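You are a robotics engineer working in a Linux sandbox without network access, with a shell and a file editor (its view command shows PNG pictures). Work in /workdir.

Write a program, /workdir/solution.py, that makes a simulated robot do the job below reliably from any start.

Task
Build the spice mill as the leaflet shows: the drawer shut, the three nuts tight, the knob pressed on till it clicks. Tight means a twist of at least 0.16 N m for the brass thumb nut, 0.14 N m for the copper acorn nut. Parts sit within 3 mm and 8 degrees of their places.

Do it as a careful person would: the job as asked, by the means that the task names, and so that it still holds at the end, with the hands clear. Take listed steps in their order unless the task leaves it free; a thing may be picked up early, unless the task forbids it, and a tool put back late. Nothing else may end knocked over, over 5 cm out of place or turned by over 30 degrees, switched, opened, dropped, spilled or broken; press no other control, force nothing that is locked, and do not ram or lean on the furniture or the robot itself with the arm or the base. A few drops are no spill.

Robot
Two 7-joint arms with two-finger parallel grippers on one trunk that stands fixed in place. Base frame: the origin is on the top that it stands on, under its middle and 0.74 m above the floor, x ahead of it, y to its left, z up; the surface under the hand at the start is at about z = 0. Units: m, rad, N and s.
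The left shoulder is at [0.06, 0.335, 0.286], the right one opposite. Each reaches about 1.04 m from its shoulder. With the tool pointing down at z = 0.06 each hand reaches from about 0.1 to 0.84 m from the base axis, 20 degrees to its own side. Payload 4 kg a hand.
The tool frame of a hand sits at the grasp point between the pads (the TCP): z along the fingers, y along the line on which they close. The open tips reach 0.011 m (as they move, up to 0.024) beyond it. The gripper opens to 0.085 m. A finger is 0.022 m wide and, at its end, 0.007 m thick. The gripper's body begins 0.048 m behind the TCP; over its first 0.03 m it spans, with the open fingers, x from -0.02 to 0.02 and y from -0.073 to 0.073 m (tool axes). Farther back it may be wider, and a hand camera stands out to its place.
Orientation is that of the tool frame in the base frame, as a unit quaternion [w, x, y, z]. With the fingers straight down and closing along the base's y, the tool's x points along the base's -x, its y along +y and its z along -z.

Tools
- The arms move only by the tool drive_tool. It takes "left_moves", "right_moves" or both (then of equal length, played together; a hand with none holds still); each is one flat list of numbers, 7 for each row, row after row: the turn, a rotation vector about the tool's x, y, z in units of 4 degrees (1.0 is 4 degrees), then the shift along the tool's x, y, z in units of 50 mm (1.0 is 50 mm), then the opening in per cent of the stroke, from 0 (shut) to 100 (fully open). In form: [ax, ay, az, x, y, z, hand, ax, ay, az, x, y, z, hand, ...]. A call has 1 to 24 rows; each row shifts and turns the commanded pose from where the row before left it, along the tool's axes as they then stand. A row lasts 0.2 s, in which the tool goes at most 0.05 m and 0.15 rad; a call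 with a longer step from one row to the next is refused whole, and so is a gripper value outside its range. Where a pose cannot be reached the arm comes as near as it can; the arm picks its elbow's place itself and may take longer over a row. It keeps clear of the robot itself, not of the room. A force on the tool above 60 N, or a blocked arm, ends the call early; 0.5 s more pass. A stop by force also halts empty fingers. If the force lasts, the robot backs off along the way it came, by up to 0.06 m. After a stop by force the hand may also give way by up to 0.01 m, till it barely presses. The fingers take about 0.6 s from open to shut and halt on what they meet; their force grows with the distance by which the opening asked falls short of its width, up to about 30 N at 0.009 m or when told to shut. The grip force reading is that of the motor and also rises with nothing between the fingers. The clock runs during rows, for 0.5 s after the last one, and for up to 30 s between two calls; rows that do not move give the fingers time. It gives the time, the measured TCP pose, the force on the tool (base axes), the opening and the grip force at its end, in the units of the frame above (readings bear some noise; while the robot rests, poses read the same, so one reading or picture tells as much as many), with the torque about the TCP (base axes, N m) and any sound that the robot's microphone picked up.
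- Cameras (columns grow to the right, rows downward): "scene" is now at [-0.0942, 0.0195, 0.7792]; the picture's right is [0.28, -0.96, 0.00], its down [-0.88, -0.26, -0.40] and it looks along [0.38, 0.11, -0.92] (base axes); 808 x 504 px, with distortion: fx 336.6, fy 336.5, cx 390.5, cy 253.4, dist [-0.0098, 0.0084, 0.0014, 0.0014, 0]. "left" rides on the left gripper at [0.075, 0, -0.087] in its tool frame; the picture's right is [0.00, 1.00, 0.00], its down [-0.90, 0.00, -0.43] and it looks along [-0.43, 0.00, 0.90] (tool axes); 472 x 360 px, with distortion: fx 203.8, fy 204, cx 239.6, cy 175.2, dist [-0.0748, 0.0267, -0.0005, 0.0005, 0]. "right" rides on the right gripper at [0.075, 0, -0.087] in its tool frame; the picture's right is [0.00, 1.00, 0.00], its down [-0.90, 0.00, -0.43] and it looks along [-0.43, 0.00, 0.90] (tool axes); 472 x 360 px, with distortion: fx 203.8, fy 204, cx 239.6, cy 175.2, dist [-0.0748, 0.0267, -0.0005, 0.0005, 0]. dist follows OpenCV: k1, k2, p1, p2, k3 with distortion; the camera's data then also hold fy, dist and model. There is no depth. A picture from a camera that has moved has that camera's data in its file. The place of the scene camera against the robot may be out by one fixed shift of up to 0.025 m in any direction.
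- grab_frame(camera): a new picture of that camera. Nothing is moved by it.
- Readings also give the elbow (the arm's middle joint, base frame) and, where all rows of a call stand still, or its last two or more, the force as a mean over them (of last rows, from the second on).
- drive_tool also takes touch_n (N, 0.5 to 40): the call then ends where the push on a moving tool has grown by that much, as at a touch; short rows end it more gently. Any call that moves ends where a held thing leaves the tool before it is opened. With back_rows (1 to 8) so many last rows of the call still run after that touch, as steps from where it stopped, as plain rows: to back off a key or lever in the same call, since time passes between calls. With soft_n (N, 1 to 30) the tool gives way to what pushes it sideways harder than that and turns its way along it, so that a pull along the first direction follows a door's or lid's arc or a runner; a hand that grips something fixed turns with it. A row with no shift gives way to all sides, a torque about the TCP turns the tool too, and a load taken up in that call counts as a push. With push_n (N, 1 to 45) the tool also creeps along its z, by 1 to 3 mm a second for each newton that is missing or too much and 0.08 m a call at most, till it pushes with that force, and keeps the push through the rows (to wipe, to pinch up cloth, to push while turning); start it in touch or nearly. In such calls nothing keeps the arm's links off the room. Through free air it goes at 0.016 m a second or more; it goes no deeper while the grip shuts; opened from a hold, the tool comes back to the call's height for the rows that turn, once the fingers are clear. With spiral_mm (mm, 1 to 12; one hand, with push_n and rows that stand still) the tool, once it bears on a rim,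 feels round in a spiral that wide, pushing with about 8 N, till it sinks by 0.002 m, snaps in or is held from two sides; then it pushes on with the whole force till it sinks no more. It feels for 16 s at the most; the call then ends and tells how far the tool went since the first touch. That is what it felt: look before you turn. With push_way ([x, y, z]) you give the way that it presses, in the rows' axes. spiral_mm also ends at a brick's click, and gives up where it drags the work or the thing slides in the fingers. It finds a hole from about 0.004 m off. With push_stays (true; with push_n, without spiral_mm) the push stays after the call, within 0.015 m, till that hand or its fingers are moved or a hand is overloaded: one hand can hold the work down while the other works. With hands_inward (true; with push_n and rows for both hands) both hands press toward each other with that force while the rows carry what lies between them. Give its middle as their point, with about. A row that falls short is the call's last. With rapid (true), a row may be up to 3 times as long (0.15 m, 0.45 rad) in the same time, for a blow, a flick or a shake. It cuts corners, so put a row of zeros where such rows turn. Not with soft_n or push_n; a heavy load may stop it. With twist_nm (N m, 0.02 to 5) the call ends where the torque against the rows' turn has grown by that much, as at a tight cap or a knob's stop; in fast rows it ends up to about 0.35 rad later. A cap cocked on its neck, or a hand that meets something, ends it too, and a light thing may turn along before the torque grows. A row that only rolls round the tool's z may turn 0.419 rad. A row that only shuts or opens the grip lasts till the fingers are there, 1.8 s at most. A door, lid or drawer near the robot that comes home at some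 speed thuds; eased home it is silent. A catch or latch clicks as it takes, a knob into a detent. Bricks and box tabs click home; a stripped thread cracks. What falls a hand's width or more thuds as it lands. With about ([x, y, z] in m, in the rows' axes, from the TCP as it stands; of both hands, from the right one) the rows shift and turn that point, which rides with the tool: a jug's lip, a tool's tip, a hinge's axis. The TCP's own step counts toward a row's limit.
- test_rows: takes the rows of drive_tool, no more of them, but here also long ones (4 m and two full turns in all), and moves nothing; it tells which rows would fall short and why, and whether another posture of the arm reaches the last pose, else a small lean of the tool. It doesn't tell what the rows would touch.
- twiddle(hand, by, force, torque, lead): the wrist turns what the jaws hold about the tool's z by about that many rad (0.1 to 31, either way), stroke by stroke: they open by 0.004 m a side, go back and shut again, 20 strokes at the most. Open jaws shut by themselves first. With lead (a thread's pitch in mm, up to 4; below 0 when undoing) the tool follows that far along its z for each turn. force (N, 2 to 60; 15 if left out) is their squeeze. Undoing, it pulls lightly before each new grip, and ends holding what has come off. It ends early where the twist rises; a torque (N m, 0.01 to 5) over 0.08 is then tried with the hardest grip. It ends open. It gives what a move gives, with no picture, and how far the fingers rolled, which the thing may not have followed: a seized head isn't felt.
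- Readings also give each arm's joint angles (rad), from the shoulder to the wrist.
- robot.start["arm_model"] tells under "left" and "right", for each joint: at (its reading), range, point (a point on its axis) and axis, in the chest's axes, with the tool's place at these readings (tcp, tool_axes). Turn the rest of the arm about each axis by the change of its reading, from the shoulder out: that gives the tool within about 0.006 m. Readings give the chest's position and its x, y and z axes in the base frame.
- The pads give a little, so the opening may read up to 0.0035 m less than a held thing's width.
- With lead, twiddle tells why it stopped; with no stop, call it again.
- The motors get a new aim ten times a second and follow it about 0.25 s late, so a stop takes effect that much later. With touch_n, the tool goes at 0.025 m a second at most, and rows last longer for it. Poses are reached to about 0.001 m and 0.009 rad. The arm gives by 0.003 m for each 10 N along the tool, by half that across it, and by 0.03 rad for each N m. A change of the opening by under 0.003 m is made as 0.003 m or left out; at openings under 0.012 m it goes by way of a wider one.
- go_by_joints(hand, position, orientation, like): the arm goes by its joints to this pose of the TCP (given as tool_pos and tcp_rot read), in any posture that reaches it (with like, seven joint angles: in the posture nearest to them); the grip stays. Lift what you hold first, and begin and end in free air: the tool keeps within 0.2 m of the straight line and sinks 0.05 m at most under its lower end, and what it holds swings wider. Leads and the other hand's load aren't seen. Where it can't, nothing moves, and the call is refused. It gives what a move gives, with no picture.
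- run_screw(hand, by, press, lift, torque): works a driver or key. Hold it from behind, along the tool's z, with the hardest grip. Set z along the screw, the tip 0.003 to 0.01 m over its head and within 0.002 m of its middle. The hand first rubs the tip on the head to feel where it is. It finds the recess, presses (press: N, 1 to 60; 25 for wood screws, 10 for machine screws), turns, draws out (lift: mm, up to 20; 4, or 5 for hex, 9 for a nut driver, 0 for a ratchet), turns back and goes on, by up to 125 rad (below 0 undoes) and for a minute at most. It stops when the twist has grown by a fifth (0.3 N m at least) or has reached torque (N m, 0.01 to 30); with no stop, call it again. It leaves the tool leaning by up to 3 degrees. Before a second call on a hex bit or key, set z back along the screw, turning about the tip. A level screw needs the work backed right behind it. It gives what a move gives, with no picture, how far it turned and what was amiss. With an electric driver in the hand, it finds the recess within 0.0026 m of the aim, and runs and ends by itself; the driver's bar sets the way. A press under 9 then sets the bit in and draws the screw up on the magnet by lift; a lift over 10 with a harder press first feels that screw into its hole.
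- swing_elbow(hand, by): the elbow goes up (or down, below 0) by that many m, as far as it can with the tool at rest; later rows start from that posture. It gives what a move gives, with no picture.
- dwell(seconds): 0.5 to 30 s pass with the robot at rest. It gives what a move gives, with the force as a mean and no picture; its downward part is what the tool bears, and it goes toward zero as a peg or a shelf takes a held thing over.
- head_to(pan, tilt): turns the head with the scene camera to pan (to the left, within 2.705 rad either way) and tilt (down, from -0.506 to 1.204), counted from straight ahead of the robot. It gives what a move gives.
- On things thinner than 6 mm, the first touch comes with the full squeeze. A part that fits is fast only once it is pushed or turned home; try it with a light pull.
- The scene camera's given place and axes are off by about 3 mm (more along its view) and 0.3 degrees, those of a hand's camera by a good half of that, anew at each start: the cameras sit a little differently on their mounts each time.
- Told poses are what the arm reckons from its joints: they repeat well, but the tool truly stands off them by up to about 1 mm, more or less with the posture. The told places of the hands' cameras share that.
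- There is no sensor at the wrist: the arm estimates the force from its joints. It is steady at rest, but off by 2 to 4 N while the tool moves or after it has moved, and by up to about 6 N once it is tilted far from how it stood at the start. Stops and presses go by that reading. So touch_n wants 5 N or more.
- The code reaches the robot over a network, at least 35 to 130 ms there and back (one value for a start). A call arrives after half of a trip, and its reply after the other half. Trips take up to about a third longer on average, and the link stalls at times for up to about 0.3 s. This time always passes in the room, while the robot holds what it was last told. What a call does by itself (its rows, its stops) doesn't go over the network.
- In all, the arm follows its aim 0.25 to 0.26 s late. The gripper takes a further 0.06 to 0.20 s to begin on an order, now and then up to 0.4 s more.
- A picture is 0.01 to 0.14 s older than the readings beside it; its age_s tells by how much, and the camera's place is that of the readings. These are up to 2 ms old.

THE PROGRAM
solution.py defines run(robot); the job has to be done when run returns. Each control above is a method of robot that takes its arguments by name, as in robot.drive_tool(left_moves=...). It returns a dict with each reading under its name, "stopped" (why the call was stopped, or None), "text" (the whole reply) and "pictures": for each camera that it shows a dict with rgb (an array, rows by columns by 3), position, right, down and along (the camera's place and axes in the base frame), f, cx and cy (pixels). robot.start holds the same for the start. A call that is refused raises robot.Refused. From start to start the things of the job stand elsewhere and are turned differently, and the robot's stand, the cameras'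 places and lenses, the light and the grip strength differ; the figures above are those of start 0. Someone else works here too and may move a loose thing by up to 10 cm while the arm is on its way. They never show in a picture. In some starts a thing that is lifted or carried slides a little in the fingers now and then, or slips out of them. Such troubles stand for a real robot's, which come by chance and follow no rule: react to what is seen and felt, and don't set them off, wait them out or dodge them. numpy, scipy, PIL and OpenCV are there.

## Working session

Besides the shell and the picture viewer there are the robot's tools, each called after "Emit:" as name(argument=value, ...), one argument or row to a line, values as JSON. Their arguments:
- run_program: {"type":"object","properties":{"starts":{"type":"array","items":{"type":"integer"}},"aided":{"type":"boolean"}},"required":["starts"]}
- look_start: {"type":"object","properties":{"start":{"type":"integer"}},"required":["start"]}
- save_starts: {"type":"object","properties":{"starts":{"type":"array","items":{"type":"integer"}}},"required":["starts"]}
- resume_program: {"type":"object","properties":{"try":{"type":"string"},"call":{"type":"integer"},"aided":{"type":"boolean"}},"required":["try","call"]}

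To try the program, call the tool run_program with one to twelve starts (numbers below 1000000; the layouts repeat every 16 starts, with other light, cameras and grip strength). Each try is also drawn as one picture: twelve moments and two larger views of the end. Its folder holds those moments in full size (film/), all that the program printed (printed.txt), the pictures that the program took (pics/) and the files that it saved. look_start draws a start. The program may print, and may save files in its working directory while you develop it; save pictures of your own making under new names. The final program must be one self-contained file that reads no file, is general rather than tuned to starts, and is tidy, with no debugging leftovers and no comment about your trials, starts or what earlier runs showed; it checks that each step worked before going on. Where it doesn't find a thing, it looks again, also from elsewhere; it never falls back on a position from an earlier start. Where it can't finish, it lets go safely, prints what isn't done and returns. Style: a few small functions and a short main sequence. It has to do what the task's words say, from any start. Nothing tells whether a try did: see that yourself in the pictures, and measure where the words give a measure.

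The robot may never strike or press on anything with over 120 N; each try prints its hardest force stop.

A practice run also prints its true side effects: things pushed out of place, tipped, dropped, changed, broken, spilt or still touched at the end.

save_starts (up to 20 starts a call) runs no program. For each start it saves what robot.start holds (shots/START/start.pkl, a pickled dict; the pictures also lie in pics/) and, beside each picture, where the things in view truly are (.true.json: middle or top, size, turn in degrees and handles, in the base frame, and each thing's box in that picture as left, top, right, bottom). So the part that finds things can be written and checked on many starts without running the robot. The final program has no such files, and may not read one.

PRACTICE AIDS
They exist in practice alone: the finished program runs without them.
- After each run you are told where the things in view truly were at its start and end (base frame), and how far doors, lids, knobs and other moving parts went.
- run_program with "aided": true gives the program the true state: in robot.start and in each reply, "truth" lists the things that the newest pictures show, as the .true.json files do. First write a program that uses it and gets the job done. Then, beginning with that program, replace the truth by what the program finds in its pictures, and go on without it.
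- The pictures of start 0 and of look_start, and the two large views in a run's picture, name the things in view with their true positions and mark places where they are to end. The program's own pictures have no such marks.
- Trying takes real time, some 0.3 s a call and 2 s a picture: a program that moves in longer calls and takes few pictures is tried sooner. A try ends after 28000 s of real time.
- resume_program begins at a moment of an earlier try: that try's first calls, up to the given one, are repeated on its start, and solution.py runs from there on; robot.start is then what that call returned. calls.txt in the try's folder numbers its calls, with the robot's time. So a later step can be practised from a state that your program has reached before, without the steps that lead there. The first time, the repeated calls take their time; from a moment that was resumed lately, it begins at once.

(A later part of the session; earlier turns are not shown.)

```bash
cd /workdir && cmp solution.py final_061.py && wc -l solution.py && ls runs | tail -15 && ls runs/061_start133 runs/061_start140 && ls runs/061_start133/pics | tail -8 && ls runs/061_start140/pics | tail -8
```

```text
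1720 solution.py
058_start131
059_start121
060_start126
061_start132
061_start133
061_start134
061_start135
061_start136
061_start137
061_start138
061_start139
061_start140
061_start141
061_start142
061_start147
runs/061_start133:
calls.txt
film
film.png
pics
printed.txt
solution.py

runs/061_start140:
calls.txt
film
film.png
pics
printed.txt
solution.py
906_right.json
906_right.png
918_right.json
918_right.png
922_right.json
922_right.png
930_right.json
930_right.png
940_right.json
940_right.png
945_right.json
945_right.png
949_right.json
949_right.png
953_right.json
953_right.png
```

```bash
cd /workdir && cat runs/061_start133/printed.txt; echo ------; cat runs/061_start140/printed.txt; grep -n -i -E "open\(|pickle|truth|np\.load|imwrite|start [0-9]|run [0-9]|debug" solution.py
```

```text
------
box stood ready: the thumb nut is no longer where it was
```

View /workdir/runs/061_start133/film.png

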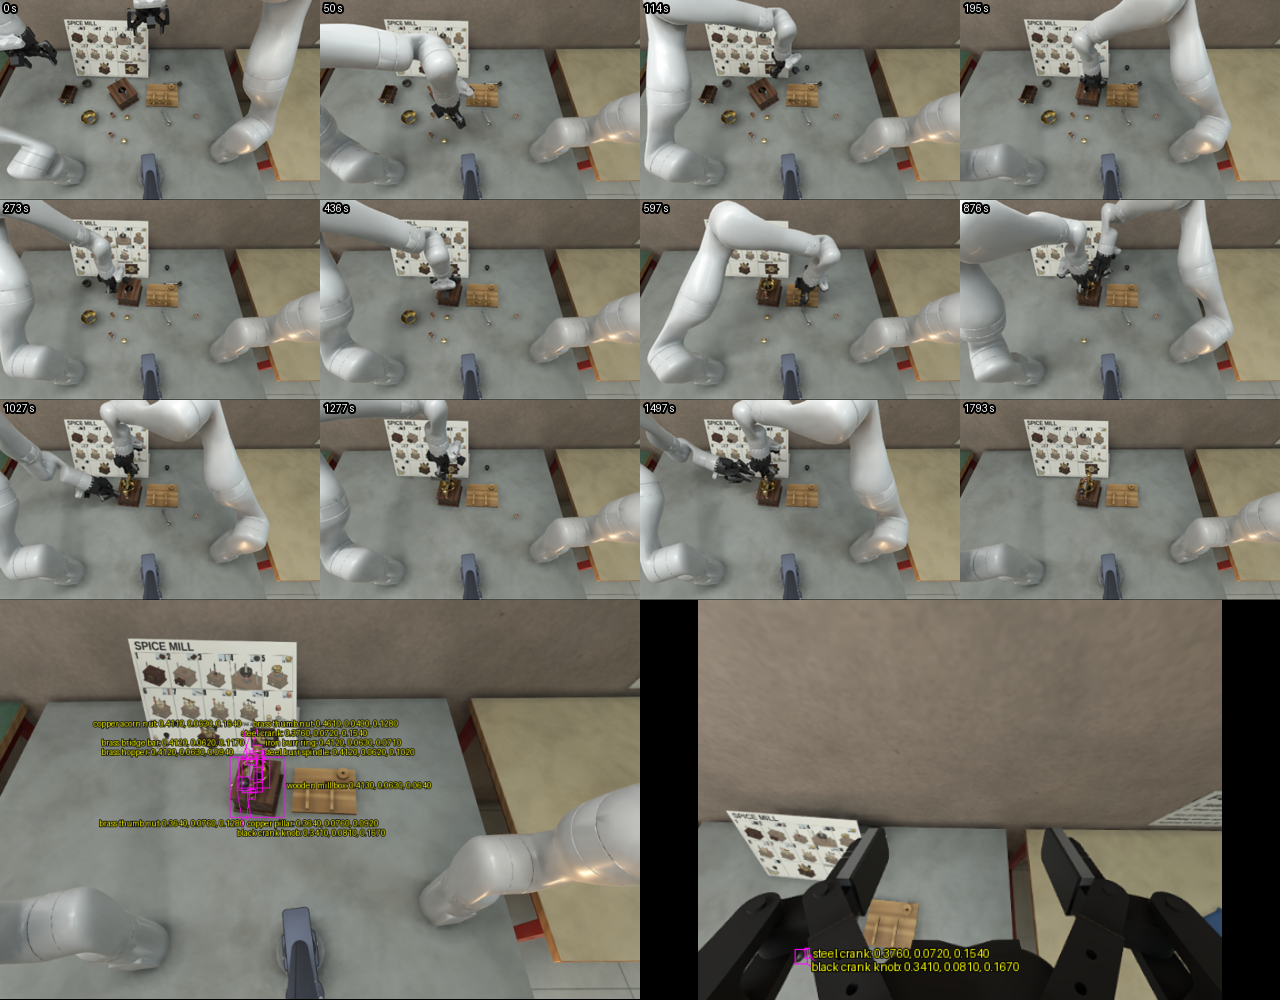

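View /workdir/runs/061_start140/film.png

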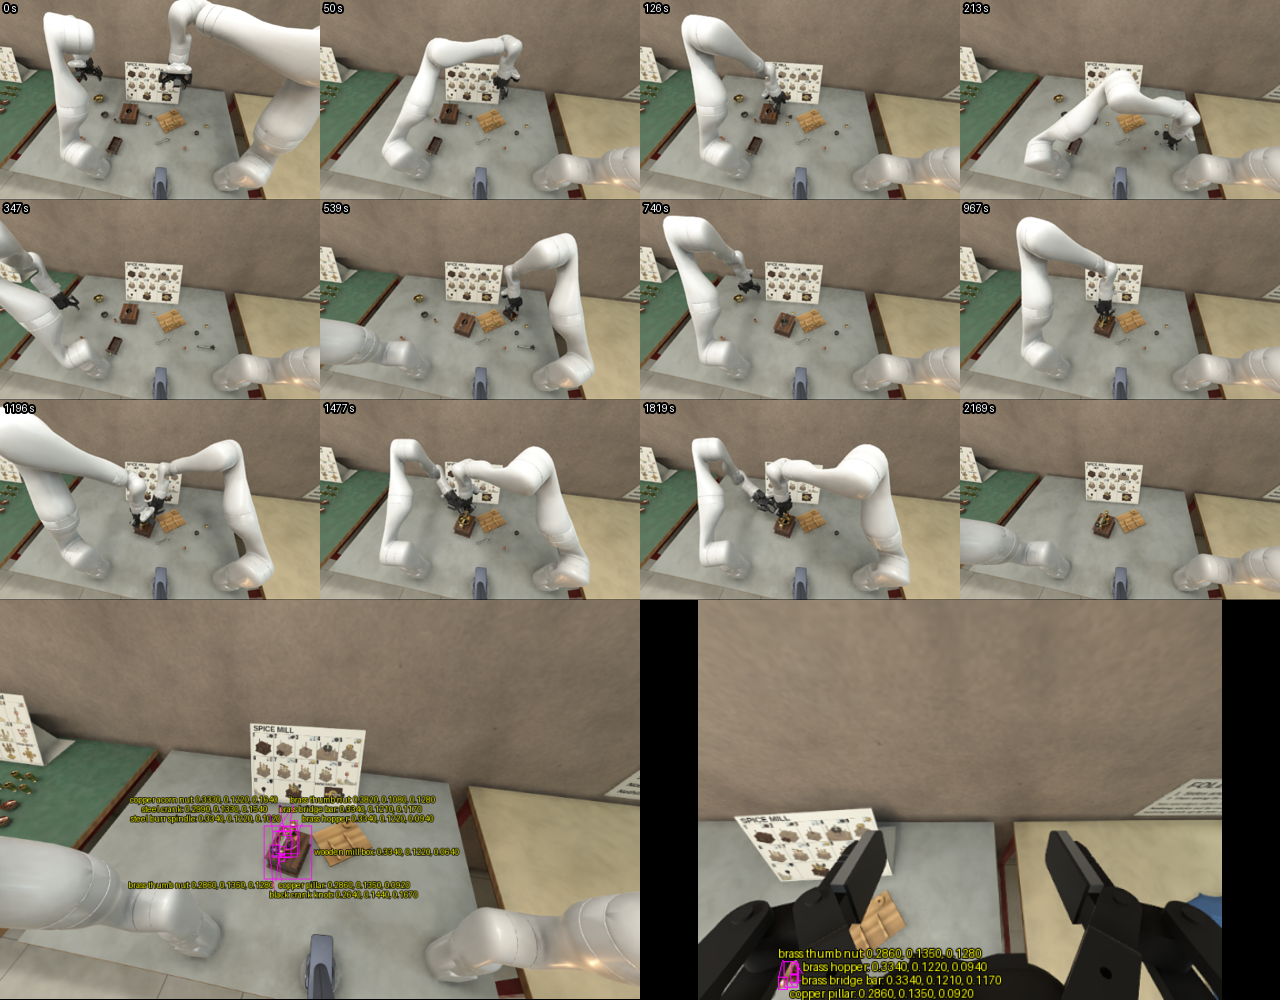

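```bash
cd /workdir && cat mp.py; ls runs/061_start133/pics/*.png | xargs -n1 basename | sort -n | tail -14 | tr '\n' ' '; echo; ls runs/061_start140/pics/*.png | xargs -n1 basename | sort -n | tail -14 | tr '\n' ' '; echo; tail -130 solution.py
```

```text
"""mp.py RUN:pic,pic ... -> v1.png"""
import cv2,numpy as np,sys,glob
I=[]
for a in sys.argv[1:]:
    r,ps=a.split(':')
    for p in ps.split(','):
        im=cv2.imread(glob.glob(f'/workdir/runs/{r}/pics/{int(p):03d}_*.png')[0]); im=np.uint8(255*(im/255)**.75)[20:320,66:406].copy(); cv2.putText(im,r[-3:]+' '+p,(4,16),0,.5,(0,255,255)); I.append(im)
I+=[0*I[0]]*(-len(I)%4)
cv2.imwrite('/workdir/v1.png',np.vstack([np.hstack(I[i:i+4]) for i in range(0,len(I),4)]))
775_right.png 779_right.png 783_right.png 857_right.png 868_right.png 873_right.png 877_right.png 885_right.png 894_right.png 898_right.png 906_right.png 918_right.png 922_right.png 930_right.png 
945_right.png 949_right.png 953_right.png 1026_right.png 1037_right.png 1048_right.png 1053_right.png 1057_right.png 1070_right.png 1079_right.png 1083_right.png 1093_right.png 1097_right.png 1105_right.png 
        way = turn('z', degrees * rows / 24) @ mm(wobble * np.sin(rows * np.pi / 3), wobble * np.sin(rows * np.pi / 4))
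        hand.drive(*hand.pose @ hand.grip @ way @ inv(hand.grip), push_n=4)
        if (hand.pose @ hand.grip)[2, 3] < seat[2, 3] + 0.0035:
            break
    else:
        raise Trouble('the crank did not drop on the square')
    hand.drive(hand.pose @ hand.grip @ turn('z', heading(inv(hand.pose @ hand.grip) @ box.pose @ seat)) @ inv(hand.grip), swing=0.06)
    return hand


def turn_crank(bench):
    """Turns the crank by its nut till it points along the box, as in the leaflet."""
    nut, crank = bench.the('acorn nut'), bench.the('crank')
    crank.pose, (poises, opening) = level(crank.pose), round_nut(nut)
    hand, poise = reach_for(bench, nut, poises, opening)
    for _ in range(6):
        off = np.clip(see_crank(bench, hover(bench, hand, nut, poise)), -100, 100)
        if abs(off) < 3:
            return
        first, last = nut.pose @ turn('z', [off / 2, -off / 2]) @ poise
        hand.asked = opening
        hand.drive(shift(z=0.03) @ first)
        hand.drive(first, **GENTLY)
        hand.open_to(0)
        hand.drive(last, swing=0.08)
        crank.pose = crank.pose @ turn('z', -off)
        bench.let_go(hand)
    raise Trouble('the crank does not turn')


def put_on_knob(bench, knob, seat):
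    turn_crank(bench)
    hand = bench.fetch(knob, [bench.the('crank').pose @ seat], straight('knob'))
    offer(bench, hand, mm(z=3) @ seat, 'crank')
    return hand


def press_knob(bench):
    """Presses on the knob with shut fingers, harder and harder, till it clicks."""
    knob = bench.the('knob')
    if not any(hand.clicked for hand in bench.hands):
        hand, poise = reach_for(bench, knob, combos(mm(z=42), all_round(15), DOWN, shift(z=-fingertip(0))), 0)
        hover(bench, hand, knob, poise)
        hand.open_to(0)
        hand.drive(knob.pose @ mm(z=-12) @ poise, **GENTLY)
        for force in (14, 22, 30, 38, 45):
            if not hand.clicked:
                hand.press(force, rows=8)
        hand.rise(0.05, step=0.01)
        if not hand.clicked:
            raise Trouble('the knob does not click')


STEPS = [
    ('table found', Bench.find_bearings),
    ('parts found', Bench.survey),
    ('box stood ready', stand_box),
    ('drawer in and shut', insert_drawer),
    ('spindle in', fit_part, put_on, 'spindle', mm(z=46)),
    ('burr ring in', fit_part, put_on, 'ring', mm(z=60)),
    ('hopper on', fit_part, put_on, 'hopper', mm(z=75)),
    ('first pillar on', fit_part, put_on, 'pillar', mm(50, 0, 72)),
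    ('second pillar on', fit_part, put_on, 'pillar', mm(-50, 0, 72)),
    ('bridge on', fit_part, put_on, 'bridge', mm(z=113)),
    ('first thumb nut on', fit_part, start_nut, 'thumb nut', mm(50, 0, 121)),
    ('first thumb nut tight', tighten, mm(50, 0, 121)),
    ('second thumb nut on', fit_part, start_nut, 'thumb nut', mm(-50, 0, 121)),
    ('second thumb nut tight', tighten, mm(-50, 0, 121)),
    ('crank on', fit_part, put_on_crank, 'crank', mm(z=142.5)),
    ('acorn nut on', fit_part, start_nut, 'acorn nut', mm(z=152)),
    ('acorn nut tight', tighten, mm(z=152)),
    ('knob on', fit_part, put_on_knob, 'knob', mm(72, 0, 9)),
    ('knob clicked home', press_knob),
    ('crank along the box', turn_crank),
    ('drawer still shut', shut_drawer),
]


def lay_down(bench, hand):
    """Puts the load on a free spot or, failing that, on whatever is under it."""
    heights, ways = bench.heights(hand.load), twins(hand.load.kind) @ inv(hand.grip)
    with suppress(Trouble, bench.robot.Refused):
        hand.rise(hand.headroom(hand.pose, heights), step=0.005)
        spots = sorted(bench.free_spots(hand.load), key=lambda spot: bench.costs(spot @ ways, hand.width + PLAY, heights)[hand.index].min())
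        for spot in spots[:1]:
            bench.put_down(hand, spot)
    if hand.load:
        hand.rise(-hand.pose[2, 3], **GENTLY)
        bench.let_go(hand)


def free_hands(bench):
    """Draws both hands clear and lays down what they hold."""
    for hand in sorted(bench.hands, key=lambda hand: tilt(hand.pose)):
        if hand.load:
            lay_down(bench, hand)
        elif not hand.parked:
            bench.let_go(hand)
        bench.park(hand)


def attempt(bench, name, step, *arguments):
    """Does a step; after a mishap it looks over the table again and has another go, in another way if there is one."""
    for hand in bench.hands:
        hand.misses = []
    for again in range(9):
        try:
            if again:
                free_hands(bench)
                bench.survey(closely=again > 2)
            step(bench, *arguments)
            return True
        except (Trouble, bench.robot.Refused) as trouble:
            print(f'{name}: {trouble}')
            for hand in bench.hands:
                hand.misses += [] if hand.parked else [hand.aim]
        except Danger as danger:
            print(f'{name}: {danger}')
            break
    return False


def run(robot):
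    bench = Bench(robot)
    for done, step in enumerate(STEPS):
        if not attempt(bench, *step):
            print('Not done:', ', '.join(name for name, *_ in STEPS[done:]))
            break
    with suppress(Trouble, Danger, robot.Refused):
        free_hands(bench)
```

```bash
cd /workdir && python - <<'E'
import cv2,numpy as np
I=[]
for f in ['runs/061_start133/pics/930_right.png','runs/061_start133/pics/922_right.png','runs/061_start140/pics/1105_right.png','runs/061_start140/pics/1097_right.png']:
    im=cv2.imread(f); im=np.uint8(255*(im/255)**.7); I.append(cv2.resize(im[20:320,66:406],None,fx=2,fy=2,interpolation=cv2.INTER_CUBIC))
cv2.imwrite('end_check.png',np.vstack([np.hstack(I[:2]),np.hstack(I[2:])]))
E
```

```text
(no output)
```

View /workdir/end_check.png

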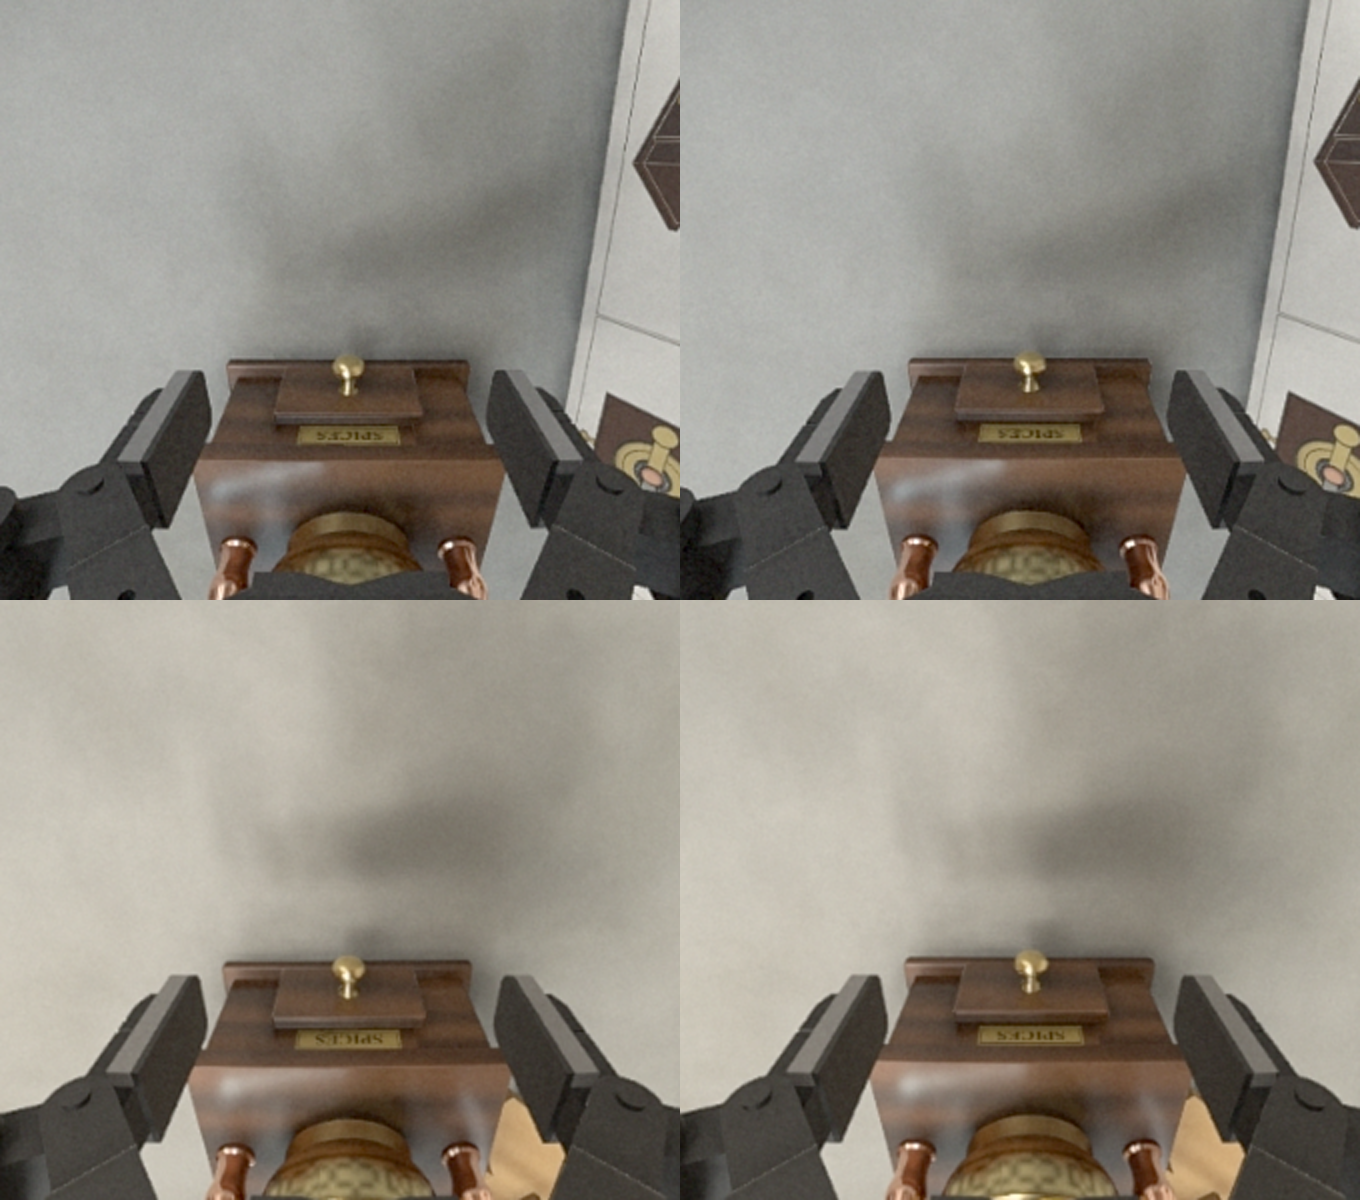

